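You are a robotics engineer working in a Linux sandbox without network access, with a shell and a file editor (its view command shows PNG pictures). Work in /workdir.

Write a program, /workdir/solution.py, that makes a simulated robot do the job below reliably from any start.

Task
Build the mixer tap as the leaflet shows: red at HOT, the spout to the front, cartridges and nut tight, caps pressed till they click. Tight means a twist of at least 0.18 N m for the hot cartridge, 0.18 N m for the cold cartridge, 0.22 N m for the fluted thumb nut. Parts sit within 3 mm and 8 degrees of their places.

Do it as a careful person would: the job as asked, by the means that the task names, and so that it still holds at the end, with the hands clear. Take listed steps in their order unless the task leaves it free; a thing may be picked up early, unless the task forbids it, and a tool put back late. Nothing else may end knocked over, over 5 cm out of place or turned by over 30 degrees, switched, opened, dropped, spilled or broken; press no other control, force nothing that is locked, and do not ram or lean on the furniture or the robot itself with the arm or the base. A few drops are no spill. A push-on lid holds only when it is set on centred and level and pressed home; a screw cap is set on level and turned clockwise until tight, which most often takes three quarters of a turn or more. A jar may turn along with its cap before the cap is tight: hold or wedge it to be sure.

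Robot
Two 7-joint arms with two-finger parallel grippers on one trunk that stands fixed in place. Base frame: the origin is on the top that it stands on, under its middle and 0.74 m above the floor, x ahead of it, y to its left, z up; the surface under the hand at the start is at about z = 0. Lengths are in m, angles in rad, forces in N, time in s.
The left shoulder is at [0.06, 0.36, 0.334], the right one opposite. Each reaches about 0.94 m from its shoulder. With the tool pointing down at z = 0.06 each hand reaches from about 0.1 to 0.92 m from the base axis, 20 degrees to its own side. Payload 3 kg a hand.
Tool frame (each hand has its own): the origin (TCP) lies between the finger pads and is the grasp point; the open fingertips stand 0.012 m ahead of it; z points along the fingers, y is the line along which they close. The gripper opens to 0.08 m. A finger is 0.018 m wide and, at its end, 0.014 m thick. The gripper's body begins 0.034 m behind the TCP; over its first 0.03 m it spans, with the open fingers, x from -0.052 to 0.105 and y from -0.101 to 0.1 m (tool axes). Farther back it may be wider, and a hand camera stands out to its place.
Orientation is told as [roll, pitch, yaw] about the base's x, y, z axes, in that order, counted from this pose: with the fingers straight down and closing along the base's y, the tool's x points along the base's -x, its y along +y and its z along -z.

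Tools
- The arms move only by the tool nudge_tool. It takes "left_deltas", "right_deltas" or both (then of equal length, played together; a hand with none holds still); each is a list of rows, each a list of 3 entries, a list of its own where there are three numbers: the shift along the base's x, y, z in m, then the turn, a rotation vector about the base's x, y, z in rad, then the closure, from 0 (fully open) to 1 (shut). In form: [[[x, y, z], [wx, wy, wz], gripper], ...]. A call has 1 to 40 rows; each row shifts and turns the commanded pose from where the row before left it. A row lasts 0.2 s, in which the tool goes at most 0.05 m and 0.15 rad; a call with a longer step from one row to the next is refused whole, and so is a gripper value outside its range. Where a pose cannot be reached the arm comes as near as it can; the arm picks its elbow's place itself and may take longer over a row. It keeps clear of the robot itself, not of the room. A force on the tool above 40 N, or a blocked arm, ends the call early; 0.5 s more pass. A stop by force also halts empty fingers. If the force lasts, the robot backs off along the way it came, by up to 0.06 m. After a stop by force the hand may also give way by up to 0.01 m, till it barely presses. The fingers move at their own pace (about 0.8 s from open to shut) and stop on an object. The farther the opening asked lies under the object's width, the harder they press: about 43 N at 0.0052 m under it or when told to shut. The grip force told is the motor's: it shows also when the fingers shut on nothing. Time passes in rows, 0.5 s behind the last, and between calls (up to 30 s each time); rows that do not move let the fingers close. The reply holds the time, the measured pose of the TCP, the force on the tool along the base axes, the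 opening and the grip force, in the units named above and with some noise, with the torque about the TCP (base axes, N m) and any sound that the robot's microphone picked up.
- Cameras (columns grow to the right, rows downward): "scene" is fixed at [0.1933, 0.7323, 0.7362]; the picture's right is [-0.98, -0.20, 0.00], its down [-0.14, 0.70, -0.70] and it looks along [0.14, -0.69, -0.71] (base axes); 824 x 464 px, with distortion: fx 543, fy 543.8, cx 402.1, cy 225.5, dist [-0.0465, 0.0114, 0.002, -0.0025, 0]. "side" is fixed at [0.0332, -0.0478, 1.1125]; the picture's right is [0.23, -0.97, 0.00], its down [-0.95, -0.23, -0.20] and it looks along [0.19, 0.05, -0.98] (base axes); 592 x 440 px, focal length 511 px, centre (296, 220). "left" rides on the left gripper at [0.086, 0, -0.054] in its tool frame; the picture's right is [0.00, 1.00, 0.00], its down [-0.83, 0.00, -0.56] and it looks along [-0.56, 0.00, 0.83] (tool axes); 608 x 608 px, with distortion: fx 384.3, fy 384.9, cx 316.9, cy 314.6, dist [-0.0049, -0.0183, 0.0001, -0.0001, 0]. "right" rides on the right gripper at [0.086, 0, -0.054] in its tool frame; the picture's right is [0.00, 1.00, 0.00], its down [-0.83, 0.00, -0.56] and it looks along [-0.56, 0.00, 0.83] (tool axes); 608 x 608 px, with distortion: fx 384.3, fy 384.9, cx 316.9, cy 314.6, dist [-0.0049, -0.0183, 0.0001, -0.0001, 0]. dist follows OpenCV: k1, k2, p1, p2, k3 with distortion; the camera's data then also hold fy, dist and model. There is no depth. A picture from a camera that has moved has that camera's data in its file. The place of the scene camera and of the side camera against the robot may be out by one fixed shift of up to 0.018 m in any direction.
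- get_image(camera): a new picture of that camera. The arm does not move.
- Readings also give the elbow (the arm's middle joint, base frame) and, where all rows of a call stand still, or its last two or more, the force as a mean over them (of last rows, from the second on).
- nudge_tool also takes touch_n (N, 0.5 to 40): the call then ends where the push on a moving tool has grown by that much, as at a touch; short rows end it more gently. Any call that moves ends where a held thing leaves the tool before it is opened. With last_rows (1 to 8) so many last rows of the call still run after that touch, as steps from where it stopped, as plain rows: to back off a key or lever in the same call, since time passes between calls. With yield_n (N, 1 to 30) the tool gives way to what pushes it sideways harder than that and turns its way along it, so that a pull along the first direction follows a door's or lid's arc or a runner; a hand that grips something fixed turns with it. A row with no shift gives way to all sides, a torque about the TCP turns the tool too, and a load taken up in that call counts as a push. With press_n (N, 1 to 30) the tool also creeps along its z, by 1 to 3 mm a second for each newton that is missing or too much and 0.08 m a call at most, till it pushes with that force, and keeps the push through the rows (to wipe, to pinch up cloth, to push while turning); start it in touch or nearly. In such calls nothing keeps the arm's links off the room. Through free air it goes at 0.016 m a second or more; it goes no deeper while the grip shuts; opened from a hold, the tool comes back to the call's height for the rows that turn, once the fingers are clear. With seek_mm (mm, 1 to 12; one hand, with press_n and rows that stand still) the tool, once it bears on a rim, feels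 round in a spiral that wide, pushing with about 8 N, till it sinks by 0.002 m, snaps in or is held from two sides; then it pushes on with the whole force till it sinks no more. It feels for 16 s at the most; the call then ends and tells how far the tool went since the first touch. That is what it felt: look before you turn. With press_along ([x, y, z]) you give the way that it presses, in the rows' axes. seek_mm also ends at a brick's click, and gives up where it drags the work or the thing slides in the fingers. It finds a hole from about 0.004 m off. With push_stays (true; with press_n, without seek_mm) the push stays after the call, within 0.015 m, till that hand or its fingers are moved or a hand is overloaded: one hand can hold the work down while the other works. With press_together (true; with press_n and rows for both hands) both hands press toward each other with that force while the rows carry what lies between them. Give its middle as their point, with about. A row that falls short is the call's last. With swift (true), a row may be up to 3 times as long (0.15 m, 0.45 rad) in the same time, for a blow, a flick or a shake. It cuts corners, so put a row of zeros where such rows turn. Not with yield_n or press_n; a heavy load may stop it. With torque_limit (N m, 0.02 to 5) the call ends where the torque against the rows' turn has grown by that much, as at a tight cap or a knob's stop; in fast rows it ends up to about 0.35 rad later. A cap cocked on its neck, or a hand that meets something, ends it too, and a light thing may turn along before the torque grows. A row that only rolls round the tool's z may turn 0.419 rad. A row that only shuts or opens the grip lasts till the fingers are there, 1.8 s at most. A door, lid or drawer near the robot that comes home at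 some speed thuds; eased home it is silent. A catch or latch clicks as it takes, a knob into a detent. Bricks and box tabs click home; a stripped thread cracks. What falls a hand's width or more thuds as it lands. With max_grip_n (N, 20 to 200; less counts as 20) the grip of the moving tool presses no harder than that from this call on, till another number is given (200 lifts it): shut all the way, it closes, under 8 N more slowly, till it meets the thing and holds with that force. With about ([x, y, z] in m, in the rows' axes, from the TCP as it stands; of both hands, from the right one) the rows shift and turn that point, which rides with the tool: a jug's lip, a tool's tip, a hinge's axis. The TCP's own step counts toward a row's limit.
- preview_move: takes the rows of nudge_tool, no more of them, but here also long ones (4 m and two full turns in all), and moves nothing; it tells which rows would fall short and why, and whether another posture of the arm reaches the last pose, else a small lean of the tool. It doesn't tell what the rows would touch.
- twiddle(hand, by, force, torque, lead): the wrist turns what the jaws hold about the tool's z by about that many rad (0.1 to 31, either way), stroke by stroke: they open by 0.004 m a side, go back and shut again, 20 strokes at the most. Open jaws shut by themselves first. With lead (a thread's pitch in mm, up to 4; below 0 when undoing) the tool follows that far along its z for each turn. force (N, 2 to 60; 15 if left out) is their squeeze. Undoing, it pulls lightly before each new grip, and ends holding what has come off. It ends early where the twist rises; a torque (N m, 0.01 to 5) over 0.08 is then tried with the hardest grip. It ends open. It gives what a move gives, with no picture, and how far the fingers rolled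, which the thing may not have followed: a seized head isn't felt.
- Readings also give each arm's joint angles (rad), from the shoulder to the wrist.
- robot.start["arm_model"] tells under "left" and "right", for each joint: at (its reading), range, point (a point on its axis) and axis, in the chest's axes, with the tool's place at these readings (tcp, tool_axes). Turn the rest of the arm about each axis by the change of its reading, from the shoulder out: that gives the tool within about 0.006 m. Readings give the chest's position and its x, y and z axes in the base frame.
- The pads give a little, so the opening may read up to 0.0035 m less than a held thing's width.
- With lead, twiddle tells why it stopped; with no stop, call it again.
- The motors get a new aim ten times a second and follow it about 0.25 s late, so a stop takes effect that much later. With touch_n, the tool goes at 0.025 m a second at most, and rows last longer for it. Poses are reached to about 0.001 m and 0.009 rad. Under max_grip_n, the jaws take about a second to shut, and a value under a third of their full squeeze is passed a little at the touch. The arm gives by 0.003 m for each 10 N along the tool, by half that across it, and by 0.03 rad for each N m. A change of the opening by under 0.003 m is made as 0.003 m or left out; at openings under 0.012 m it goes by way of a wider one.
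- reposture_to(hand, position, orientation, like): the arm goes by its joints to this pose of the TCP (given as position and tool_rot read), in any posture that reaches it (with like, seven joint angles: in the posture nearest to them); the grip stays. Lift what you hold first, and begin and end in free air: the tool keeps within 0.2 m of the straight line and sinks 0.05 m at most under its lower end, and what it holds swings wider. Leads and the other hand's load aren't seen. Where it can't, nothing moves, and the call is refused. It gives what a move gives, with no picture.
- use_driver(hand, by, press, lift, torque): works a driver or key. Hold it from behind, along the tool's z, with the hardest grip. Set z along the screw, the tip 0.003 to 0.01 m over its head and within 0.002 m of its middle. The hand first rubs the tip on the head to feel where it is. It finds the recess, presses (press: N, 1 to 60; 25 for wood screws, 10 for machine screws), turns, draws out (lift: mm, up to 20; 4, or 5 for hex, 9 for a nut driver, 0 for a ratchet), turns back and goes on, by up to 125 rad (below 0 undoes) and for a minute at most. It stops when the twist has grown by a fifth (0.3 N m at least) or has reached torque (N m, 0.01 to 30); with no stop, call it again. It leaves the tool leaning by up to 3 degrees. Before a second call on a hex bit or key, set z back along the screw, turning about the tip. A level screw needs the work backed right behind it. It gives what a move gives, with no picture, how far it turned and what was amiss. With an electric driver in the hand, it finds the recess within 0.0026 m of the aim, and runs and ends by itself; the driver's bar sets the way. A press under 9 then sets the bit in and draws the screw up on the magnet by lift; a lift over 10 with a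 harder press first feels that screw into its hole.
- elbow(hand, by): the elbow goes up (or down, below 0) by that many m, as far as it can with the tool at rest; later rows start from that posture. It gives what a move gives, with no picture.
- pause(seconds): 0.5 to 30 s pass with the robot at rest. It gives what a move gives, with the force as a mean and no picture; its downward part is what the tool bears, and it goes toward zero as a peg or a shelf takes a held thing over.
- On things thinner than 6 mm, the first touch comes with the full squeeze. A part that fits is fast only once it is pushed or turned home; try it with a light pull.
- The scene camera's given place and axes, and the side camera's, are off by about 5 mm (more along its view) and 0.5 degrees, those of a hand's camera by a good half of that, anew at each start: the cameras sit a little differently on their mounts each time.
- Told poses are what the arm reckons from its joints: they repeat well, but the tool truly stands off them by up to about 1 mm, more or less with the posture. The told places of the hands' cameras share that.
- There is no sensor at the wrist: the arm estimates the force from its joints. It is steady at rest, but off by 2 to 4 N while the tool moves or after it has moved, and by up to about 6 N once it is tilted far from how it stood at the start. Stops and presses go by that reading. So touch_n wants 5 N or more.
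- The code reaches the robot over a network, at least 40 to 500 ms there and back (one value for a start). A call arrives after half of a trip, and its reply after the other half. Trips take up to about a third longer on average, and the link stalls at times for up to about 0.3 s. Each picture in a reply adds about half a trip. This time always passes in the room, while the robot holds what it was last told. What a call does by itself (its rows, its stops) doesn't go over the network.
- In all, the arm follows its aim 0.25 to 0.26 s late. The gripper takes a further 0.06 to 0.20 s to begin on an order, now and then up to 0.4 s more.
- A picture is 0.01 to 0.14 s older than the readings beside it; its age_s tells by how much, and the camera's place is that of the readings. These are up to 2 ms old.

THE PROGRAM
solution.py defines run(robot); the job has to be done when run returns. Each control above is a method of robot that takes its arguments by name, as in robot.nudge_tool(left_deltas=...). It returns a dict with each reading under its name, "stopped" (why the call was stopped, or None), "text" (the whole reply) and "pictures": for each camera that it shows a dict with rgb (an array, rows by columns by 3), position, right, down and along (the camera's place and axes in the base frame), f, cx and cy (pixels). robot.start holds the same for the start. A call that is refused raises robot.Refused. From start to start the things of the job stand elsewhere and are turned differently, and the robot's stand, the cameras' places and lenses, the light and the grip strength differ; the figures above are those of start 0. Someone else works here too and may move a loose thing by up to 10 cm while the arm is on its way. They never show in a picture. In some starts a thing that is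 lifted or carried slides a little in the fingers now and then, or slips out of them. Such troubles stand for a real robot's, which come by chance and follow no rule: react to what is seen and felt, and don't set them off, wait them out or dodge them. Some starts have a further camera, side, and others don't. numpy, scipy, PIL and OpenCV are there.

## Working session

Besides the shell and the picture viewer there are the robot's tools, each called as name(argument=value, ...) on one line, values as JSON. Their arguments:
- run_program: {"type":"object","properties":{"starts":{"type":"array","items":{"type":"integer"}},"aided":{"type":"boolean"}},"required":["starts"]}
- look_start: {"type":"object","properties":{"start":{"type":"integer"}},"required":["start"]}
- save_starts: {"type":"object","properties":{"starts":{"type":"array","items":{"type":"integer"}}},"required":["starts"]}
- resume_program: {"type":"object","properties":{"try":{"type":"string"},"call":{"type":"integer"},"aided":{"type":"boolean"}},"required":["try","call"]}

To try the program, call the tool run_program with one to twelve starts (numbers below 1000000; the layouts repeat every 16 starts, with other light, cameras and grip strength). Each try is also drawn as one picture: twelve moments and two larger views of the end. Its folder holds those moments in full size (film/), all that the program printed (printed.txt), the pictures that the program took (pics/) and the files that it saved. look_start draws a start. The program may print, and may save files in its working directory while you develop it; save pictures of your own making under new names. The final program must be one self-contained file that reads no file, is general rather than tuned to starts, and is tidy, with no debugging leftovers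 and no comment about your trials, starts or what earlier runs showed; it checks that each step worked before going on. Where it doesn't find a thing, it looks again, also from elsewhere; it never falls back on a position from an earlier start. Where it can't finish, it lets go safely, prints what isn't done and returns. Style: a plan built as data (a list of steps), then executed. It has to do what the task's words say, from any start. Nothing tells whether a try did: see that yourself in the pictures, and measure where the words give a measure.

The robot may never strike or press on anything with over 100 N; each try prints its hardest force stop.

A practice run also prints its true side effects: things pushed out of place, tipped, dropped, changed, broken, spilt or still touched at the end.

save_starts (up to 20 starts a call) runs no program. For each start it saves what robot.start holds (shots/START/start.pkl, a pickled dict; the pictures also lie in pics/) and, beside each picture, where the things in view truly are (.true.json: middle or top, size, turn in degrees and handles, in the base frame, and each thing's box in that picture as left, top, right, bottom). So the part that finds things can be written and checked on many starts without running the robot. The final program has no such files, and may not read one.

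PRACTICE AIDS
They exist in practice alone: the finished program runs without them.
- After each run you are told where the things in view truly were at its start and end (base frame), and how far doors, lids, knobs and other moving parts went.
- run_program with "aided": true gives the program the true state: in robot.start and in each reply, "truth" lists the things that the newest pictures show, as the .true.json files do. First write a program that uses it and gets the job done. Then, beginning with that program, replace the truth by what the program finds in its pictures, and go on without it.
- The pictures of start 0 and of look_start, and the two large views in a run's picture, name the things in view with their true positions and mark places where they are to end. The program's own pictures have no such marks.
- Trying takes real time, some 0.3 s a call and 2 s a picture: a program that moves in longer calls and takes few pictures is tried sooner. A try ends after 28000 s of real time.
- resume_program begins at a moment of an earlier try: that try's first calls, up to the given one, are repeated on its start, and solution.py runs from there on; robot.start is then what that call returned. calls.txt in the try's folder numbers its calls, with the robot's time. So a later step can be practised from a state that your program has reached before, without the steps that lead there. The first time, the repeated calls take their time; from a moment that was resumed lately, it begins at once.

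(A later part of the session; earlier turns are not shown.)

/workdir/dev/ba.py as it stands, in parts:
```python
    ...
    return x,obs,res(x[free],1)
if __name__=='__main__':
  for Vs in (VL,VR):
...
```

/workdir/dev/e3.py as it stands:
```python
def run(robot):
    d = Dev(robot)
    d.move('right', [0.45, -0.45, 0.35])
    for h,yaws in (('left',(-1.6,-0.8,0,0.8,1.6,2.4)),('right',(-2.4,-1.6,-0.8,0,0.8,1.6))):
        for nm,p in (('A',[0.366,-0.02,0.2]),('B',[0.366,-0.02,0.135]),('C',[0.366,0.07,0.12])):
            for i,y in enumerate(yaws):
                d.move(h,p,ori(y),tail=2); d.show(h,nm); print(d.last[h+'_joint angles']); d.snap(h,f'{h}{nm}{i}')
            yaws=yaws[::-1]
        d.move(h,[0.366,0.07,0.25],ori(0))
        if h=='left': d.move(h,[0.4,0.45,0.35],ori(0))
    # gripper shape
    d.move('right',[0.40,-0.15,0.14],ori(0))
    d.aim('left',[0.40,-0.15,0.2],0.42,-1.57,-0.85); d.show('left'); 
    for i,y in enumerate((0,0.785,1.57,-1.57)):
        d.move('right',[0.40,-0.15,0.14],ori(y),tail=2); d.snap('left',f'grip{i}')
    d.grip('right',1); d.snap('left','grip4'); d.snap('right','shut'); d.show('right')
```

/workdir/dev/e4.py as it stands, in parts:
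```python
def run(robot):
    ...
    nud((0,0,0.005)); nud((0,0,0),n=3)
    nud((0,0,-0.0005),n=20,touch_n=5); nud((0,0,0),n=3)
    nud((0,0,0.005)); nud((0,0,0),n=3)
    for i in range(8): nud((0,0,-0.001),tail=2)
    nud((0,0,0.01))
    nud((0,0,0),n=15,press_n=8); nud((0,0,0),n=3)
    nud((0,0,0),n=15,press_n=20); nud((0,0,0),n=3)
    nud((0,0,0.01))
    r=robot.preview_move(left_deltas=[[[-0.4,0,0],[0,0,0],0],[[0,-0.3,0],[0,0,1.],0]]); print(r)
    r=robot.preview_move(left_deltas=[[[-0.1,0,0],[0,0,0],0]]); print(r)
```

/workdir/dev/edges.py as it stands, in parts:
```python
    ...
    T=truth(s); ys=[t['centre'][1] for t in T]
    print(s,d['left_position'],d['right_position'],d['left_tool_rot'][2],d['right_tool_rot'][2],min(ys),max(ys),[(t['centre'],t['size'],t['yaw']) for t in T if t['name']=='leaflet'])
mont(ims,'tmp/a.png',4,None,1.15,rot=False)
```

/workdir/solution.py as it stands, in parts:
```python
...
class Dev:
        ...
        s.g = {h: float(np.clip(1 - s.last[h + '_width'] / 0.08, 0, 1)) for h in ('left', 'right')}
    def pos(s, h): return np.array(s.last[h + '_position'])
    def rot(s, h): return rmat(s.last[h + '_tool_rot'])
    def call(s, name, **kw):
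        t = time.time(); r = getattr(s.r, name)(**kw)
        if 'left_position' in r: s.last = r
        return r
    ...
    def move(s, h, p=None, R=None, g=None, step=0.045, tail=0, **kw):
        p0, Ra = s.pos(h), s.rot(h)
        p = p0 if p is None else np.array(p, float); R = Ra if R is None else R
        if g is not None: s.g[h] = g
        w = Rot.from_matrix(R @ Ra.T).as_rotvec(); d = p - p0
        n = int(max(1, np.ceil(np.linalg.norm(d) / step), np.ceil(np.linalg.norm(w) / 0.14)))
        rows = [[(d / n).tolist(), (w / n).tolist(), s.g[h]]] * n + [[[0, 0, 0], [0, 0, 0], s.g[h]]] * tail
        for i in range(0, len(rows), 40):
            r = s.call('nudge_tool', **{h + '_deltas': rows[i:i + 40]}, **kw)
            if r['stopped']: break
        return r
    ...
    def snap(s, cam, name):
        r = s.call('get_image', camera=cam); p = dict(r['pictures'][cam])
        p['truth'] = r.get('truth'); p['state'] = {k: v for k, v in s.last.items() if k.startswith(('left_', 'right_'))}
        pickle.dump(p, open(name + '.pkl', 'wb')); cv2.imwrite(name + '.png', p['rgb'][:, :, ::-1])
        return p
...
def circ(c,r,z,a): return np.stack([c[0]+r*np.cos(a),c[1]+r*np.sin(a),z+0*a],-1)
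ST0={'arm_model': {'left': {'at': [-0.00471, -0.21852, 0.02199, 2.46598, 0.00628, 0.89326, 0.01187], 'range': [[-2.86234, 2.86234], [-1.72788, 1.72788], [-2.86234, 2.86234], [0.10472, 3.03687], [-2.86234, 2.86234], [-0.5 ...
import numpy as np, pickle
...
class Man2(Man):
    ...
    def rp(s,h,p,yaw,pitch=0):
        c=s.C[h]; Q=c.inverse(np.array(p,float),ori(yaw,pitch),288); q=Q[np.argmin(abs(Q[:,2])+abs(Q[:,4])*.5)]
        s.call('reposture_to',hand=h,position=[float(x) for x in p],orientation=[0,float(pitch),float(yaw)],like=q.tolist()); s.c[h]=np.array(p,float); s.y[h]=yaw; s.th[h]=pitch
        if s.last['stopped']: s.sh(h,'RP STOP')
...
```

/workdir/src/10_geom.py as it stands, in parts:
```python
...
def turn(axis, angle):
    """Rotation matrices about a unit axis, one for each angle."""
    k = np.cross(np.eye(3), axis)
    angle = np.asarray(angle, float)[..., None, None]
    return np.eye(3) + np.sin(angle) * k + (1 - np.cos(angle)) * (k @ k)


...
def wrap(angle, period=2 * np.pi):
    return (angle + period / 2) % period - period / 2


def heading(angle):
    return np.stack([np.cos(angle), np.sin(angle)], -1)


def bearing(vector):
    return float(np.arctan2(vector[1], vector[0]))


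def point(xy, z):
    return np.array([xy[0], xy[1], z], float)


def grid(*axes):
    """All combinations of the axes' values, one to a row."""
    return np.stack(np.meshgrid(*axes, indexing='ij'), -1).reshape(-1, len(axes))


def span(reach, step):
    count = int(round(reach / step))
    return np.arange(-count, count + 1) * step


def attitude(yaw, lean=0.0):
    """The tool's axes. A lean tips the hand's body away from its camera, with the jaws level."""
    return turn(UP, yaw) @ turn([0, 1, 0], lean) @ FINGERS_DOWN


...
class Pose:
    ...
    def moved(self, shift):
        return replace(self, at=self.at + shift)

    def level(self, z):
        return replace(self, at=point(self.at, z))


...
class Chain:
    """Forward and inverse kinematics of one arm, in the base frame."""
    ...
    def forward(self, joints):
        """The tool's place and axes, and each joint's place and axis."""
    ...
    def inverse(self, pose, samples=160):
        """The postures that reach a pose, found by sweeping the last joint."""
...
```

```bash
cd /workdir && cat > src/00_head.py <<'E'
"""Builds the mixer tap on its board, part by part, in the leaflet's order."""
from dataclasses import dataclass, field, replace
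from functools import cached_property, lru_cache

import cv2
import numpy as np
from numpy.linalg import norm
from scipy.ndimage import maximum_filter
from scipy.optimize import least_squares
from scipy.spatial.transform import Rotation

MM = 0.001
UP = np.array([0.0, 0.0, 1.0])
FINGERS_DOWN = np.diag([-1.0, 1.0, -1.0])

# The robot
JOINT_MARGINS = np.array([0.3, 0.3, 0.3, 0.15, 0.3, 0.2, 0.4])
LINK_RADIUS = 0.065
FULL_OPENING = 0.08
CAMERA_AT = np.array([0.086, 0.0, -0.054])
CAMERA_ALONG = np.array([-0.5625, 0.0, 0.8268])
TRAVEL_HEIGHT = 0.16

# The board, in its own frame: x away from the robot, y toward HOT
LABEL_AT = (-39 * MM, 78 * MM, 14.1 * MM)
LABEL_HALF = (6.95 * MM, 21.93 * MM)
SEATS = {'hot': (0.0, 78 * MM), 'cold': (0.0, -78 * MM), 'middle': (0.0, 0.0)}


class Trouble(Exception):
    """A step did not go as it should; it may be tried again."""


E
cat > src/20_view.py <<'E'
# ---------------------------------------------------------------- pictures

class View:
    """One picture of a hand's camera, with the camera's true place on its mount."""

    def __init__(self, picture, mount, opening):
        self.rgb = picture['rgb']
        self.opening = opening
        self.focal = np.array([picture['f'], picture.get('fy', picture['f'])])
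        self.centre = np.array([picture['cx'], picture['cy']])
        self.lens = np.array(picture.get('dist', np.zeros(5)))
        told = np.array([picture['right'], picture['down'], picture['along']]).T
        self.told_axes = Rotation.from_matrix(told).as_matrix()
        self.told_origin = np.array(picture['position'])
        self.remount(mount)

    def remount(self, mount):
        self.origin = self.told_origin + self.told_axes @ mount[:3]
        self.axes = self.told_axes @ Rotation.from_rotvec(mount[3:]).as_matrix()

    @cached_property
    def tones(self):
        """The colours on a scale that treats dark and bright parts more alike."""
        return cv2.GaussianBlur(np.sqrt(self.rgb.astype(np.float32) / 255), (0, 0), 0.6)

    @cached_property
    def slopes(self):
        return [cv2.Sobel(self.tones, cv2.CV_32F, *order, ksize=3) / 8 for order in ((1, 0), (0, 1))]

    @cached_property
    def unhidden(self):
        """1 where the picture shows the room, 0 on the fingers and along the edge."""
        mask = np.zeros(self.rgb.shape[:2], np.uint8)
        mask[3:-3, 3:-3] = 1
        tool = self.told_axes @ np.array([[0, 1, 0], np.cross(CAMERA_ALONG, [0, 1, 0]), CAMERA_ALONG])
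        for box in finger_boxes(self.opening):
            corners = grid(*np.reshape(box, (3, 2)) + [-MM, MM])
            outline = self.project(self.told_origin + (corners - CAMERA_AT) @ tool.T)
            cv2.fillConvexPoly(mask, cv2.convexHull(outline.astype(np.int32)), 0)
        return mask.astype(np.float32)

    def project(self, points):
        local = (points - self.origin) @ self.axes
        depth = np.maximum(local[..., 2], 1e-3)
        x, y = np.clip(local[..., 0] / depth, -1.3, 1.3), np.clip(local[..., 1] / depth, -1.3, 1.3)
        k1, k2, p1, p2, k3 = self.lens
        r2 = x * x + y * y
        scale = 1 + r2 * (k1 + r2 * (k2 + r2 * k3))
        u = x * scale + 2 * p1 * x * y + p2 * (r2 + 2 * x * x)
        v = y * scale + 2 * p2 * x * y + p1 * (r2 + 2 * y * y)
        return np.stack([u, v], -1) * self.focal + self.centre

    def sees(self, points):
        return sample(self.unhidden, self.project(points)) > 0.99


def sample(image, pixels):
    """The image's values at these pixels, interpolated; 0 outside it."""
    flat = pixels.reshape(-1, 2).astype(np.float32)
    padded = np.resize(flat, (-(-len(flat) // 1024), 1024, 2))
    values = cv2.remap(image, padded, None, cv2.INTER_LINEAR)
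    return values.reshape(-1, *image.shape[2:])[:len(flat)].reshape(pixels.shape[:-1] + image.shape[2:])


class Plan:
    """A picture laid out flat on a level plane, as seen from straight above."""

    def __init__(self, view, middle, reach, z, step=MM):
        self.view, self.step = view, step
        offsets = span(reach, step)
        self.xy = (grid(offsets, offsets) + middle[:2]).reshape(len(offsets), len(offsets), 2)
        self.pixels = view.project(np.dstack([self.xy, np.full(self.xy.shape[:2], z)]))
        self.tones = sample(view.tones, self.pixels)
        self.seen = sample(view.unhidden, self.pixels) > 0.99

    def peaks(self, values, apart, count):
        """Places and values of the highest local maxima."""
        found = np.argwhere((values == maximum_filter(values, int(apart / self.step))) & self.seen)
        found = found[np.argsort(-values[tuple(found.T)])[:count]]
        return self.xy[tuple(found.T)], values[tuple(found.T)]


def redness(tones):
    return tones[..., 0] - np.maximum(tones[..., 1], tones[..., 2])


def blueness(tones):
    return tones[..., 2] - np.maximum(tones[..., 0], tones[..., 1])


# ---------------------------------------------------------------- the board

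@dataclass(frozen=True)
class Board:
    xy: np.ndarray
    yaw: float

    def place(self, local):
        return np.asarray(local) @ turn(UP, self.yaw).T + point(self.xy, 0)

    def seat(self, name):
        return self.place(point(SEATS[name], 0))[:2]


def spot_board(view, near):
    """The board by its red and its blue label, or None."""
    plan = Plan(view, near, 0.45, LABEL_AT[2], 1.5 * MM)
    along = np.linspace(-0.75, 0.75, 9)[:, None] * LABEL_HALF[1]
    strips = []
    for tint in (redness, blueness):
        strength = cv2.blur(tint(plan.tones), (7, 7))
        strips.append((strength, plan.peaks(cv2.blur(strength, (17, 17)), 0.03, 8)[0]))
    best, board = 0.03, None
    for red in strips[0][1]:
        for blue in strips[1][1]:
            way, middle = (red - blue) / norm(red - blue + 1e-9), (red + blue) / 2
            if abs(norm(red - blue) - 2 * LABEL_AT[1]) > 0.025:
                continue
            lines = [middle + (side * LABEL_AT[1] + along) * way for side in (1, -1)]
            score = min(np.sort(sample(strength, ((line - plan.xy[0, 0]) / plan.step)[:, ::-1]))[2]
                        for line, (strength, _) in zip(lines, strips))
            if score > best:
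                yaw = bearing(way) - np.pi / 2
                best, board = score, Board(middle - LABEL_AT[0] * heading(yaw), yaw)
    return board


def label_outline(side):
    """Points along the edges of a label, and the outward direction at each."""
    points, outward = [], []
    for across, count in ((0, 14), (1, 6)):
        for sign in (-1, 1):
            edge = np.zeros((count, 3))
            edge[:, across] = sign
            outward.append(edge.copy())
            edge[:, 1 - across] = np.linspace(-0.8, 0.8, count)
            points.append(edge * [*LABEL_HALF, 0] + np.multiply(LABEL_AT, [1, side, 1]))
    return np.vstack(points), np.vstack(outward)


def label_edges(view, board, side, window):
    """Where a label's edges show near their expected place: points, pixels and edge normals."""
    points, outward = label_outline(side)
    pixels = view.project(board.place(points))
    ahead = view.project(board.place(points + 0.1 * MM * np.cross(UP, outward))) - pixels
    normals = ahead[:, ::-1] * [-1, 1] / norm(ahead, axis=1)[:, None]
    normals *= np.sign(np.sum(normals * (view.project(board.place(points + MM * outward)) - pixels), 1))[:, None]
    steps = span(window + 1, 0.25)
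    tones = sample(view.tones, pixels[:, None] + normals[:, None] * steps[:, None])
    tint = tones[..., 0] - tones[..., 1] if side > 0 else tones[..., 2] - tones[..., 0]
    fall = tint[:, :-8] - tint[:, 8:]
    near_peak = abs(np.arange(fall.shape[1]) - fall.argmax(1)[:, None]) < 8
    weights = np.clip(fall - 0.6 * fall.max(1)[:, None], 0, None) * near_peak
    offsets = weights @ steps[4:-4] / (weights.sum(1) + 1e-9)
    good = (fall.max(1) > 0.04) & (abs(offsets) < window - 0.3) & view.sees(board.place(points))
    good &= good.mean() > 0.6
    return points[good], (pixels + normals * offsets[:, None])[good], normals[good]


def fit_mount_and_board(views, board):
    """The camera's true place on its hand and the board's place, from the labels in several views."""
    usual = np.array([5 * MM] * 3 + [0.006] * 3)
    state = np.r_[np.zeros(6), board.xy, board.yaw]

    def misfit(trial):
        misses = [trial[:6] / usual]
        for view, points, pixels, normals in edges:
            view.remount(trial[:6])
            misses.append(np.sum((view.project(Board(trial[6:8], trial[8]).place(points)) - pixels) * normals, 1))
        return np.concatenate(misses)

    for window in (14, 14, 10, 6, 4, 2.5, 2):
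        for view in views:
            view.remount(state[:6])
        edges = [(view, *label_edges(view, Board(state[6:8], state[8]), side, window))
                 for view in views for side in (1, -1)]
        fit = least_squares(misfit, state, loss='soft_l1', f_scale=max(0.3, window / 8), x_scale=MM)
        state = fit.x
    if len(fit.fun) < 200 or np.median(abs(fit.fun)) > 0.5:
        raise Trouble('the labels on the board do not show clearly')
    for view in views:
        view.remount(state[:6])
    return state[:6], Board(state[6:8], state[8])


E
cat > src/40_room.py <<'E'
# ---------------------------------------------------------------- keeping clear

def finger_boxes(opening):
    """Boxes (x, x, y, y, z, z in the tool frame) that enclose the two fingers."""
    sections = ((9, 14, -10, 12), (11, 24, -20, -10), (12, 34, -34, -20))
    return [(-half * MM, half * MM, *sorted((side * opening / 2, side * (opening / 2 + thick * MM))),
             back * MM, front * MM) for side in (1, -1) for half, thick, back, front in sections]


HAND_BOXES = MM * np.array([
    (-21, 21, -101, 101, -50, -34), (-30, 30, -101, 101, -100, -48), (-52, -20, -30, 30, -110, -55),
    (70, 106, -25, 25, -95, -38), (20, 80, -12, 12, -110, -60), (-46, 46, -46, 46, -165, -100)])


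def box_surface(box, spacing):
    lines = [np.linspace(low, high, int(np.ceil((high - low) / spacing)) + 1) for low, high in np.reshape(box, (3, 2))]
    points = grid(*lines)
    return points[np.any((points == points[0]) | (points == points[-1]), 1)]


@lru_cache(None)
def hand_surface(opening, spacing):
    """Points on the outside of the hand, in the tool frame."""
    boxes = [(box, 0.7 * spacing) for box in finger_boxes(opening)] + [(HAND_BOXES[0], spacing)]
    boxes += [(box, 1.6 * spacing) for box in HAND_BOXES[1:]]
    return np.vstack([box_surface(*box) for box in boxes])


def post(xy, radius, top, end=None):
    """An upright solid on the table, round or drawn out to a second point, as one row of numbers."""
    return [*xy[:2], *(xy if end is None else end)[:2], radius, top]


def gap_to_posts(points, posts):
    """The least distance between points (..., n, 3) and solids (m, 6); below 0 where they overlap."""
    if not len(posts):
        return np.ones(points.shape[:-2])
    posts = np.asarray(posts)
    way = posts[:, 2:4] - posts[:, :2]
    dx, dy = points[..., :1] - posts[:, 0], points[..., 1:2] - posts[:, 1]
    share = np.clip((dx * way[:, 0] + dy * way[:, 1]) / (np.sum(way ** 2, 1) + 1e-12), 0, 1)
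    aside = np.hypot(dx - share * way[:, 0], dy - share * way[:, 1]) - posts[:, 4]
    above = points[..., 2:] - posts[:, 5]
    return np.where((aside > 0) & (above > 0), np.hypot(aside, above), np.maximum(aside, above)).min((-1, -2))


def trunk_posts(shoulders):
    """The parts of the robot that stand fixed on the table: the arms' feet and the pole between them."""
    posts = [post((0, 0), 0.03, 2.0), post((-0.04, 0), 0.045, 0.1, (0.012, 0))]
    for x, y, _ in shoulders:
        posts += [post((x, y), 0.075, 0.3), post((x, y), 0.095, 0.125), post((x, y), 0.08, 0.09, (x, 0.82 * y))]
    return posts


@dataclass
class Room:
    """What is known of the table and of everything on it."""
    sides: tuple
    leaflet_foot: float = 0.45
    leaflet_sides: tuple = (-2.0, 2.0)
    board: Board = None
    parts: list = field(default_factory=list)
    racks: list = field(default_factory=list)
    stacks: dict = field(default_factory=dict)

    def settle_round(self, board):
        self.board = board
        self.sides = (min(board.xy[1] - 0.68, -0.5), max(board.xy[1] + 0.68, 0.5))
        self.leaflet_foot = board.xy[0] + 0.13

    def posts(self, without=()):
        posts = [solid for thing in self.parts + self.racks if thing not in without for solid in thing.posts()]
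        if self.board:
            ends = self.board.place([[0, 0.08, 0], [0, -0.08, 0]])
            posts += [post(ends[0], 0.06, 0.015, ends[1]), post(ends[0], 0.03, 0.025, ends[1])]
            posts += [solid for seat, stack in self.stacks.items() if seat not in without for solid in stack]
        return posts

    def gap_to_furniture(self, points):
        """The least distance of points from the walls and from the leaflet on its stand."""
        x, y, z = np.moveaxis(points, -1, 0)
        walls = np.minimum(np.minimum(y - self.sides[0], self.sides[1] - y), 0.83 - x)
        face = (self.leaflet_foot - x) * np.sin(LEAFLET_SLOPE) + z * np.cos(LEAFLET_SLOPE)
        beside = np.maximum(self.leaflet_sides[0] - y, y - self.leaflet_sides[1])
        return np.minimum(walls, np.maximum(np.maximum(face, beside), z - LEAFLET_TOP)).min(-1)

    def gap(self, points, without=()):
        return np.minimum(gap_to_posts(points, self.posts(without)), self.gap_to_furniture(points))


E
sed -i 's/^SEATS = .*/&\nLEAFLET_SLOPE = np.radians(60)\nLEAFLET_TOP = 0.275/' src/00_head.py
cat > src/50_arm.py <<'E'
# ---------------------------------------------------------------- the arms

class Link:
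    """The robot, with its latest readings."""

    def __init__(self, robot):
        self.robot = robot
        self.readings = robot.start

    def call(self, name, **arguments):
        try:
            reply = getattr(self.robot, name)(**arguments)
        except self.robot.Refused as refusal:
            raise Trouble(f'{name} was refused: {refusal}') from refusal
        if 'left_position' in reply:
            self.readings = reply
        return reply


class Arm:
    """One arm: where it is told to be, what it holds, and its moves."""

    def __init__(self, link, room, side):
        start = link.robot.start
        self.link, self.room, self.side = link, room, side
        self.chain = Chain(start['arm_model'][side], np.array(start['chest position']), start['chest axes'])
        self.other = None
        self.mount = np.zeros(6)
        self.board = None
        self.load = np.zeros((0, 3))
        self.opening = FULL_OPENING
        self.take_measured_pose()

    def read(self, name):
        return np.array(self.link.readings[f'{self.side}_{name}'])

    def measured_axes(self):
        return Rotation.from_euler('xyz', self.read('tool_rot')).as_matrix() @ FINGERS_DOWN

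    def take_measured_pose(self):
        _, lean, yaw = self.read('tool_rot')
        self.pose = Pose(self.read('position'), yaw, lean)
        self.axes = self.measured_axes()

    # -- what is clear

    def surface(self, spacing, opening=None):
        return np.vstack([hand_surface(round(self.opening if opening is None else opening, 3), spacing), self.load])

    def gap_to_robot(self, hand, links):
        """The least distance from the fixed parts of the robot, its shoulders and its other arm."""
        trunk = trunk_posts([self.chain.shoulder, self.other.chain.shoulder])
        joints = self.other.read('joint angles')
        tcp, axes, _, _ = self.other.chain.forward(joints)
        others = np.vstack([self.other.chain.links(joints), tcp + np.array([[0, 0.05, -0.05], [0, -0.05, -0.05]]) @ axes.T])
        return np.min([
            gap_to_posts(hand, trunk),
            gap_to_posts(links[..., 6:, :], trunk[:2]) - LINK_RADIUS,
            norm(hand[..., None, :] - links[..., None, :5, :], axis=-1).min((-1, -2)) - LINK_RADIUS,
            norm(hand[..., None, :] - others, axis=-1).min((-1, -2)) - LINK_RADIUS,
            norm(links[..., None, :] - others, axis=-1).min((-1, -2)) - 2 * LINK_RADIUS], 0)

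    def gaps(self, joints):
        """For each posture, how far the arm and its load keep from the room and from the robot."""
        tcp, axes, _, _ = self.chain.forward(joints)
        hand = self.surface(0.022) @ axes.swapaxes(-1, -2) + tcp[..., None, :]
        links = self.chain.links(joints)
        room = np.min([self.room.gap(hand), hand[..., 2].min(-1),
                       self.room.gap_to_furniture(links[..., 3:, :]) - LINK_RADIUS], 0)
        return room, self.gap_to_robot(hand, links)

    def posture(self, pose):
        """The easiest posture with the elbow up that reaches a pose, and its strain; (None, inf) without one."""
        joints = self.chain.inverse(pose)
        if len(joints):
            links = self.chain.links(joints)
            free = (links[:, 7, 2] > 0.38) & (self.room.gap_to_furniture(links[:, 3:]) > LINK_RADIUS + 0.01)
            strain = np.where(free, self.chain.strain(joints), np.inf)
            if strain.min() < 6:
                return joints[strain.argmin()], strain.min()
        return None, np.inf

    # -- moves

    def row(self, shift=(0, 0, 0), spin=(0, 0, 0)):
        return [[float(v) for v in shift], [float(v) for v in spin], float(1 - self.opening / FULL_OPENING)]

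    def rows(self, start, axes, goal, step):
        shift, spin = goal.at - start, Rotation.from_matrix(goal.axes @ axes.T).as_rotvec()
        count = int(max(1, np.ceil(norm(shift) / step), np.ceil(norm(spin) / 0.14)))
        return [self.row(shift / count, spin / count)] * count

    def rows_through(self, poses, step):
        starts = [(self.pose.at, self.axes)] + [(pose.at, pose.axes) for pose in poses]
        return [row for start, goal in zip(starts, poses) for row in self.rows(*start, goal, step)]

    def nudge(self, rows, **options):
        return self.link.call('nudge_tool', **{f'{self.side}_deltas': rows}, **options)

    def can_glide(self, *poses):
        reply = self.link.call('preview_move', **{f'{self.side}_deltas': self.rows_through(poses, 0.02)[:40]})
        return 'fall short' not in reply['text']

    def glide(self, *poses, step=0.04, **options):
        """Goes in straight lines through poses. False where a touch or a limit ended the move early."""
        rows = self.rows_through(poses, step)
        for first in range(0, len(rows), 40):
            reply = self.nudge(rows[first:first + 40], **options)
            if reply['stopped'] or 'out of reach' in reply['text']:
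                self.take_measured_pose()
                return False
        self.pose, self.axes = poses[-1], poses[-1].axes
        return True

    def set_opening(self, opening, **options):
        self.opening = opening
        return self.nudge([self.row()], **options)

    def routes(self, goal):
        """Lists of poses that end at the goal, the more direct ones first."""
        here = self.pose
        middle = Pose((here.at + goal.at) / 2, here.yaw + wrap(goal.yaw - here.yaw) / 2, (here.lean + goal.lean) / 2)
        yield [goal]
        for rise in (0.03, 0.1):
            yield [middle.moved(rise * UP), goal]
        outward = middle.at[:2] - self.chain.shoulder[:2]
        ahead = Pose(point(self.chain.shoulder[:2] + 0.42 * heading(bearing(outward)), 0.32), bearing(outward))
        high_here, high_goal = (pose.level(max(pose.at[2], 0.32)) for pose in (here, goal))
        yield from ([ahead, goal], [high_here, high_goal, goal], [high_here, ahead, goal], [ahead, high_goal, goal],
                    [high_here, ahead, high_goal, goal], [self.rest_pose(), goal])

    def checked(self, route):
        """The postures along a route if it is clear all the way, else None."""
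        postures = [self.read('joint angles')] + [self.posture(pose)[0] for pose in route]
        if any(joints is None for joints in postures):
            return None
        for start, end in zip(postures, postures[1:]):
            for gap, wanted in zip(self.gaps(np.linspace(start, end, 25)), (0.015, 0.025)):
                if gap.min() < min(wanted, gap[0] - MM, gap[-1] - MM):
                    return None
        return postures[1:]

    def travel(self, goal):
        """Goes through free air to a pose, by the first route that is clear and that the arm accepts."""
        for attempt in range(3):
            for route in list(self.routes(goal))[attempt:]:
                postures = self.checked(route)
                if postures and all(self.swing(*leg) for leg in zip(route, postures)):
                    return
                if postures:
                    break
        raise Trouble(f'the {self.side} arm finds no clear way')

    def swing(self, pose, joints):
        try:
            reply = self.link.call('reposture_to', hand=self.side, position=pose.at.tolist(), like=joints.tolist(),
                                   orientation=[0.0, float(pose.lean), float(wrap(pose.yaw))])
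        except Trouble:
            return False
        if reply['stopped']:
            self.take_measured_pose()
            raise Trouble(f'the {self.side} arm was stopped: {reply["stopped"]}')
        self.pose, self.axes = pose, pose.axes
        return True

    def rest_pose(self):
        return Pose(self.chain.shoulder + [0.24, 0, 0.24], 0.0)

    def rest(self):
        if norm(self.pose.at - self.rest_pose().at) > 0.02:
            self.travel(self.rest_pose())

    # -- looking

    def look(self):
        picture = self.link.call('get_image', camera=self.side)['pictures'][self.side]
        return View(picture, self.mount, float(self.read('width')))

    def viewpoint(self, target, distance, yaws, leans):
        """The first of these attitudes from which the camera can be aimed at a point, with its strain."""
        best = None, np.inf
        for rank, (yaw, lean) in enumerate((yaw, lean) for yaw in yaws for lean in leans):
            pose = Pose(target - attitude(yaw, lean) @ (CAMERA_AT + distance * CAMERA_ALONG), yaw, lean)
            joints, strain = self.posture(pose)
            if strain + 0.15 * rank < best[1] and min(self.gaps(joints)) > 0.025:
                best = pose, strain + 0.15 * rank
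        return best

    def bearing_to(self, xy):
        return bearing(xy[:2] - self.chain.shoulder[:2])


E
cat > dev/survey_job.py <<'E'
def run(robot):
    robot = Spy(robot)
    link = Link(robot)
    room = Room(sides=(min(link.readings['right_position'][1] - 0.12, -0.5), max(link.readings['left_position'][1] + 0.12, 0.5)))
    L, R = arms = [Arm(link, room, s) for s in ('left', 'right')]
    L.other, R.other = R, L
    my = (L.pose.at[1] + R.pose.at[1]) / 2
    first, second = (L, R) if my > 0 else (R, L)
    second.rest()
    tgt = np.array([0.36, my, 0])
    b = first.bearing_to(tgt)
    pose, _ = first.viewpoint(tgt, 0.44, [b, b + .4, b - .4], [0.5, 0.35, 0.65, 0.8])
    first.travel(pose); robot.tag = 'board'; v = first.look()
    board = spot_board(v, tgt); print('board', board)
    if board is None: return
    room.settle_round(board)
    room.stacks = {s: [post(board.seat(s), 0.02, 0.1)] for s in SEATS}
    tiles = [np.array([x, board.xy[1] + dy, 0]) for dy in (-.39, -.13, .13, .39) for x in (0.2, 0.5)]
    for arm in (first, second):
        arm.other.rest()
        mid = board.place([LABEL_AT[0], 0, LABEL_AT[2]]); b = arm.bearing_to(mid); views = []
        for dist, dy, leans in ((0.32, 0, (.6, .45, .75, .3)), (0.24, -1.4, (0, .15, .3)), (0.24, -.5, (.6, .45, .75, .3)), (0.24, .5, (0, .15, .3, .5)), (0.24, 1.5, (.2, 0, .4)), (0.24, 2.7, (0, .2))):
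            pose, st = arm.viewpoint(mid, dist, [b + dy + e for e in (0, -.25, .25, -.5, .5)], leans)
            if pose is None: print('no cal view', arm.side, dy); continue
            try: arm.travel(pose)
            except Trouble as e: print(e); continue
            robot.tag = 'cal'; views.append(arm.look())
        try:
            arm.mount, arm.board = fit_mount_and_board(views, board); print(arm.side, (arm.mount * 1000).round(1), (arm.board.xy * 1000).round(1), round(arm.board.yaw * 1000, 1))
        except Trouble as e: print(e)
        robot.note('mount', arm.side, arm.mount, arm.board and (arm.board.xy, arm.board.yaw))
        left = []
        for t in tiles:
            d = norm(t[:2] - arm.chain.shoulder[:2]); do = norm(t[:2] - arm.other.chain.shoulder[:2])
            b = arm.bearing_to(t)
            pose, st = arm.viewpoint(t, 0.38, [b, b + .4, b - .4, b + .8, b - .8], [0.5, 0.35, 0.65, 0.8, 0.2, 0.95])
            if pose is None or (arm is first and do < d): left.append(t); continue
            try: arm.travel(pose)
            except Trouble as e: print(e); left.append(t); continue
            robot.tag = 'tile'; arm.look()
        tiles = left
    print('left over', tiles, 't', link.readings['time_s'])
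    second.rest()
    robot.close()
E
cat > dev/spy.py <<'E'
import pickle as _pk, time as _time
class Spy:
    def __init__(s, robot):
        s.r = robot; s.start = robot.start; s.Refused = robot.Refused; s.tag = ''; s.n = 0; s.last = robot.start
        s.f = open('log.pkl', 'wb'); s.t0 = _time.time()
        _pk.dump(('start', {k: v for k, v in robot.start.items() if k != 'pictures'}), s.f)
    def note(s, *a): _pk.dump(('note', *a), s.f); s.f.flush()
    def close(s): s.f.flush(); print('real', round(_time.time() - s.t0))
    def __getattr__(s, name):
        def call(**kw):
            s.n += 1
            try: r = getattr(s.r, name)(**kw)
            except s.Refused as e:
                _pk.dump(('refused', s.n, name, kw, str(e)), s.f); print('REFUSED', s.n, name, str(e)[:60]); raise
            d = dict(r)
            if d.get('pictures'):
                d['pictures'] = {c: {**p, 'rgb': cv2.imencode('.jpg', p['rgb'][:, :, ::-1], [cv2.IMWRITE_JPEG_QUALITY, 98, cv2.IMWRITE_JPEG_SAMPLING_FACTOR, cv2.IMWRITE_JPEG_SAMPLING_FACTOR_444])[1]} for c, p in d['pictures'].items()}
            if 'left_position' in r: s.last = r
            _pk.dump(('call', s.n, name, kw, d, s.tag, _time.time() - s.t0), s.f); s.f.flush()
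            return r
        return call
E
cat src/00_head.py src/10_geom.py src/20_view.py src/40_room.py src/50_arm.py dev/spy.py dev/survey_job.py > solution.py
cat > dev/fake.py <<'E'
import sys,pickle,numpy as np,runpy
from scipy.spatial.transform import Rotation as Rot
class Fake:
    class Refused(Exception): pass
    def __init__(s,n): s.start=pickle.load(open(f'/workdir/shots/{n}/start.pkl','rb')); s.s=dict(s.start); s.s.pop('pictures')
    def reposture_to(s,hand,position,orientation,like):
        s.s=dict(s.s); s.s[hand+'_position']=position; s.s[hand+'_tool_rot']=orientation; s.s[hand+'_joint angles']=like
        if VERB: print('   rp',hand,np.round(position,3),np.round(orientation,2),np.round(like,2))
        return s.s
    def get_image(s,camera): return {'pictures':{camera:s.start['pictures'][camera]}}
VERB=len(sys.argv)>2
if __name__=='__main__':
    import os; os.chdir('/workdir/tmp')
    G={}; exec(open('/workdir/solution.py').read(),G)
    for n in map(int,sys.argv[1].split(',')):
        f=Fake(n); my=(f.start['left_position'][1]+f.start['right_position'][1])/2
        G['spot_board']=lambda v,t:G['Board'](np.array([.37,my]),0.0)
        G['fit_mount_and_board']=lambda vs,b:(np.zeros(6),b)
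        G['run'](f)
E
time python dev/fake.py 6 v; time python dev/fake.py 0,5,12,13 | grep -v "^left \|^right "
```

```text
board Board(xy=array([0.37   , 0.11395]), yaw=0.0)
real 3Traceback (most recent call last):
  File "/workdir/dev/fake.py", line 19, in <module>
    G['run'](f)
    ~~~~~~~~^^^
  File "<string>", line 678, in run
  File "<string>", line 627, in rest
  File "<string>", line 608, in travel
Trouble: the left arm finds no clear way

real	0m2.721s
user	0m1.827s
sys	0m0.413s
Traceback (most recent call last):
  File "/workdir/dev/fake.py", line 19, in <module>
    G['run'](f)
    ~~~~~~~~^^^
  File "<string>", line 678, in run
  File "<string>", line 627, in rest
  File "<string>", line 608, in travel
Trouble: the right arm finds no clear way

real	0m4.714s
user	0m4.538s
sys	0m0.319s
```

```bash
cd /workdir && cat > tmp/t1.py <<'E'
import sys; sys.path.insert(0,'dev'); sys.argv=sys.argv[:1]
from fake import *
exec(open('solution.py').read())
np.set_printoptions(precision=3,suppress=True,linewidth=160)
link=Link(Fake(6)); room=Room(sides=(-.7,.5)); L,R=[Arm(link,room,s) for s in ('left','right')]; L.other,R.other=R,L
for a in (L,R):
    for dz in (.24,.15,.1):
      for dx in (.24,.3,.36):
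        p=Pose(a.chain.shoulder+[dx,0,dz],0.0)
        Q=a.chain.inverse(p); q,s=a.posture(p); print(a.side,dx,dz,len(Q),q,s, q is not None and a.gaps(q))
    q,s=a.posture(a.rest_pose())
    if q is not None: print(a.gaps(np.linspace(a.read('joint angles'),q,12)))
E
python tmp/t1.py
```

```text
left 0.24 0.24 205 [-0.019 -0.894  0.009  2.186  0.007  1.849 -0.011] 0.012135748637150723 (np.float64(0.02412294996158365), np.float64(0.2309094802134351))
left 0.3 0.24 200 [-0.022 -0.727  0.013  2.101  0.009  1.768 -0.011] 0.016865837005903606 (np.float64(0.024153297901043702), np.float64(0.21841365353175174))
left 0.36 0.24 174 [-0.029 -0.556  0.019  1.988  0.01   1.71  -0.011] 0.02381825910711033 (np.float64(0.024126362421448277), np.float64(0.20805947065906066))
left 0.24 0.15 144 [-0.017 -1.005  0.009  2.482  0.008  1.664 -0.011] 0.013383360508180786 (np.float64(0.024361972610905502), np.float64(0.16586914578986145))
left 0.3 0.15 140 [-0.02  -0.812  0.013  2.39   0.009  1.564 -0.011] 0.01777066384237802 (np.float64(0.024353314713789875), np.float64(0.20514924318913796))
left 0.36 0.15 134 [-0.025 -0.623  0.018  2.272  0.011  1.492 -0.011] 0.023811359660606213 (np.float64(0.024299346604081673), np.float64(0.21103276045760783))
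left 0.24 0.1 122 [-0.016 -1.05   0.01   2.632  0.009  1.559 -0.011] 0.0145680559545327 (np.float64(0.024411105881539497), np.float64(0.12735500357373603))
left 0.3 0.1 123 [-0.019 -0.837  0.014  2.532  0.01   1.446 -0.011] 0.018834497780780834 (np.float64(0.024366156754593638), np.float64(0.1730767113635226))
left 0.36 0.1 120 [-0.024 -0.634  0.019  2.407  0.011  1.368 -0.011] 0.02464279575470507 (np.float64(0.024286100715108394), np.float64(0.21172308466010042))
(array([0.045, 0.092, 0.086, 0.08 , 0.061, 0.041, 0.025, 0.014, 0.009, 0.009, 0.014, 0.024]), array([0.171, 0.18 , 0.187, 0.194, 0.201, 0.207, 0.213, 0.219, 0.225, 0.229, 0.233, 0.231]))
right 0.24 0.24 205 [-0.019 -0.894  0.009  2.187  0.007  1.849 -0.011] 0.01236365282604801 (np.float64(0.2245599103429466), np.float64(0.19617795542547034))
right 0.3 0.24 200 [-0.022 -0.727  0.013  2.101  0.009  1.768 -0.011] 0.017127573716050115 (np.float64(0.22458920241973812), np.float64(0.16253612875931972))
right 0.36 0.24 174 [-0.029 -0.557  0.019  1.988  0.01   1.711 -0.011] 0.024130961561875663 (np.float64(0.22456113828534796), np.float64(0.13889573399305638))
right 0.24 0.15 144 [-0.017 -1.005  0.01   2.483  0.008  1.665 -0.011] 0.013607346857035463 (np.float64(0.22479655483842004), np.float64(0.16586795412876523))
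right 0.3 0.15 140 [-0.02  -0.812  0.013  2.39   0.01   1.564 -0.011] 0.018021109270337954 (np.float64(0.224786596836219), np.float64(0.14752008958838234))
right 0.36 0.15 134 [-0.026 -0.623  0.019  2.272  0.011  1.493 -0.011] 0.024100374569525185 (np.float64(0.22473145207993972), np.float64(0.12485666026339415))
right 0.24 0.1 122 [-0.016 -1.05   0.01   2.632  0.009  1.56  -0.011] 0.014795621164248152 (np.float64(0.22484388420103524), np.float64(0.12735386659507167))
right 0.3 0.1 123 [-0.019 -0.837  0.014  2.532  0.01   1.446 -0.011] 0.01908493310189452 (np.float64(0.22479749050340742), np.float64(0.14745789161331152))
right 0.36 0.1 120 [-0.024 -0.634  0.019  2.408  0.012  1.368 -0.011] 0.024927456984801255 (np.float64(0.224716230240315), np.float64(0.12478702460285007))
(array([0.022, 0.04 , 0.06 , 0.081, 0.103, 0.125, 0.147, 0.169, 0.189, 0.205, 0.217, 0.225]), array([0.18 , 0.173, 0.169, 0.167, 0.167, 0.17 , 0.176, 0.184, 0.192, 0.185, 0.187, 0.196]))
```

```bash
cd /workdir && sed -i 's/return Pose(self.chain.shoulder + \[0.24, 0, 0.24\], 0.0)/return Pose(self.chain.shoulder + [0.38, 0, 0.32], 0.0)/' src/50_arm.py && cat src/00_head.py src/10_geom.py src/20_view.py src/40_room.py src/50_arm.py dev/spy.py dev/survey_job.py > solution.py; time python dev/fake.py 6 v; time python dev/fake.py 0,5,12,13 | grep -v "^left \[\|^right \["
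```

```text
   rp left [0.44  0.36  0.654] [0. 0. 0.] [-0.04 -0.39  0.03  1.63  0.01  1.9  -0.01]
   rp right [ 0.367 -0.336  0.349] [0.   0.5  0.08] [ 0.04 -0.42  0.03  2.42  0.01  1.65 -0.01]
board Board(xy=array([ 0.37   , -0.33675]), yaw=0.0)
   rp right [ 0.372 -0.333  0.241] [0.   0.6  0.08] [ 0.01 -0.2   0.07  2.51  0.01  1.43 -0.01]
   rp right [ 0.328 -0.334  0.167] [ 0.    0.3  -0.82] [-0.05 -0.44  0.06  2.97  0.33  0.84  0.56]
   rp right [ 0.369 -0.353  0.161] [ 0.    0.6  -0.42] [ 0.03 -0.06 -0.11  2.62  0.2   1.17  0.2 ]
   rp right [ 0.353 -0.322  0.164] [0.   0.5  0.58] [ 0.23 -0.17 -0.01  2.72 -0.2   1.07 -0.23]
   rp right [ 0.334 -0.326  0.166] [0.   0.4  1.33] [ 0.28 -0.41  0.    2.96 -0.47  0.85 -0.7 ]
   rp right [ 0.377 -0.354  0.159] [0.   0.   2.78] [-0.01 -0.35  0.04  2.98  0.03  0.52 -2.78]
right [0. 0. 0. 0. 0. 0.] [ 370.  -336.8] 0.0
   rp right [ 0.189 -0.698  0.288] [ 0.    0.35 -1.21] [-1.25 -0.3   0.05  2.46  0.01  1.32 -0.01]
   rp right [ 0.51  -0.735  0.29 ] [ 0.   0.5 -0.7] [-0.66  0.48 -0.04  1.46  0.02  1.7  -0.01]
   rp right [ 0.21  -0.474  0.29 ] [ 0.    0.5  -0.65] [-0.67 -0.8   0.02  2.84  0.01  1.6  -0.01]
   rp right [ 0.512 -0.47   0.29 ] [ 0.    0.5  -0.24] [-0.09  0.11 -0.15  2.    0.01  1.53 -0.01]
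   rp right [ 0.209 -0.197  0.29 ] [0.   0.5  0.83] [ 0.81 -0.67  0.02  2.76  0.01  1.55 -0.01]
   rp right [ 0.512 -0.203  0.29 ] [0.   0.5  0.33] [ 0.44  0.14 -0.11  1.95  0.01  1.55 -0.01]
   rp right [ 0.44  -0.36   0.654] [0. 0. 0.] [-0.04 -0.39  0.03  1.63  0.01  1.9  -0.01]
the left arm finds no clear way
   rp left [ 0.373 -0.311  0.159] [ 0.   0.  -2.6] [ 1.11  0.79  0.03  1.33 -0.03  1.02 -1.45]
   rp left [ 0.332 -0.333  0.167] [ 0.   0.3 -1.7] [ 1.22  1.13  0.04  0.67 -0.17  1.61 -0.44]
   rp left [ 0.294 -0.305  0.159] [ 0.   0.  -0.7] [ 1.24  0.67 -0.01  1.55  0.01  0.93  0.53]
   rp left [ 0.313 -0.342  0.165] [0.  0.2 0.3] [1.15 0.82 0.05 1.27 0.19 1.08 1.39]
   rp left [ 0.34  -0.385  0.159] [0.   0.   1.75] [ 1.21  1.08 -0.01  0.81  0.01  1.25 -3.32]
left [0. 0. 0. 0. 0. 0.] [ 370.  -336.8] 0.0
   rp left [ 0.241 -0.036  0.273] [ 0.    0.8  -1.14] [ 1.21  0.24 -0.07  1.91  0.01  1.79 -0.01]
   rp left [0.51  0.046 0.29 ] [ 0.    0.5  -0.61] [ 0.65  0.36 -0.05  1.65  0.01  1.63 -0.01]
left over [] t 0.0
   rp left [0.44  0.36  0.654] [0. 0. 0.] [-0.04 -0.39  0.03  1.63  0.01  1.9  -0.01]
real 3
board Board(xy=array([0.37   , 0.11395]), yaw=0.0)
left over [] t 0.0
real 3
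board Board(xy=array([0.37   , 0.27285]), yaw=0.0)
the right arm finds no clear way
left over [] t 0.0
real 3
board Board(xy=array([0.37   , 0.22055]), yaw=0.0)
left over [] t 0.0
real 2
board Board(xy=array([ 0.37   , -0.22575]), yaw=0.0)
left over [] t 0.0
real 2
real	0m3.473s
user	0m3.532s
sys	0m0.144s

real	0m10.674s
user	0m10.538s
sys	0m0.328s
```

```bash
cd /workdir && python - <<'E'
s=open('src/50_arm.py').read()
s=s.replace("""        return Pose(self.chain.shoulder + [0.38, 0, 0.32], 0.0)
""","""        \"\"\"High up, and turned away from the other arm as far as there is room.\"\"\"
        shoulder = self.chain.shoulder
        room = min(abs(side - shoulder[1]) for side in self.room.sides if side * shoulder[1] > 0)
        yaw = np.sign(shoulder[1]) * np.arcsin(np.clip((room - 0.2) / 0.38, 0, 0.7))
        return Pose(shoulder + point(0.38 * heading(yaw), 0.32), yaw)
""")
open('src/50_arm.py','w').write(s)
E
cat src/00_head.py src/10_geom.py src/20_view.py src/40_room.py src/50_arm.py dev/spy.py dev/survey_job.py > solution.py; python dev/fake.py 6,5 | grep -v "^left \[\|^right \["
```

```text
board Board(xy=array([ 0.37   , -0.33675]), yaw=0.0)
no cal view left -0.5
left over [] t 0.0
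real 2
board Board(xy=array([0.37   , 0.27285]), yaw=0.0)
left over [] t 0.0
real 2
```

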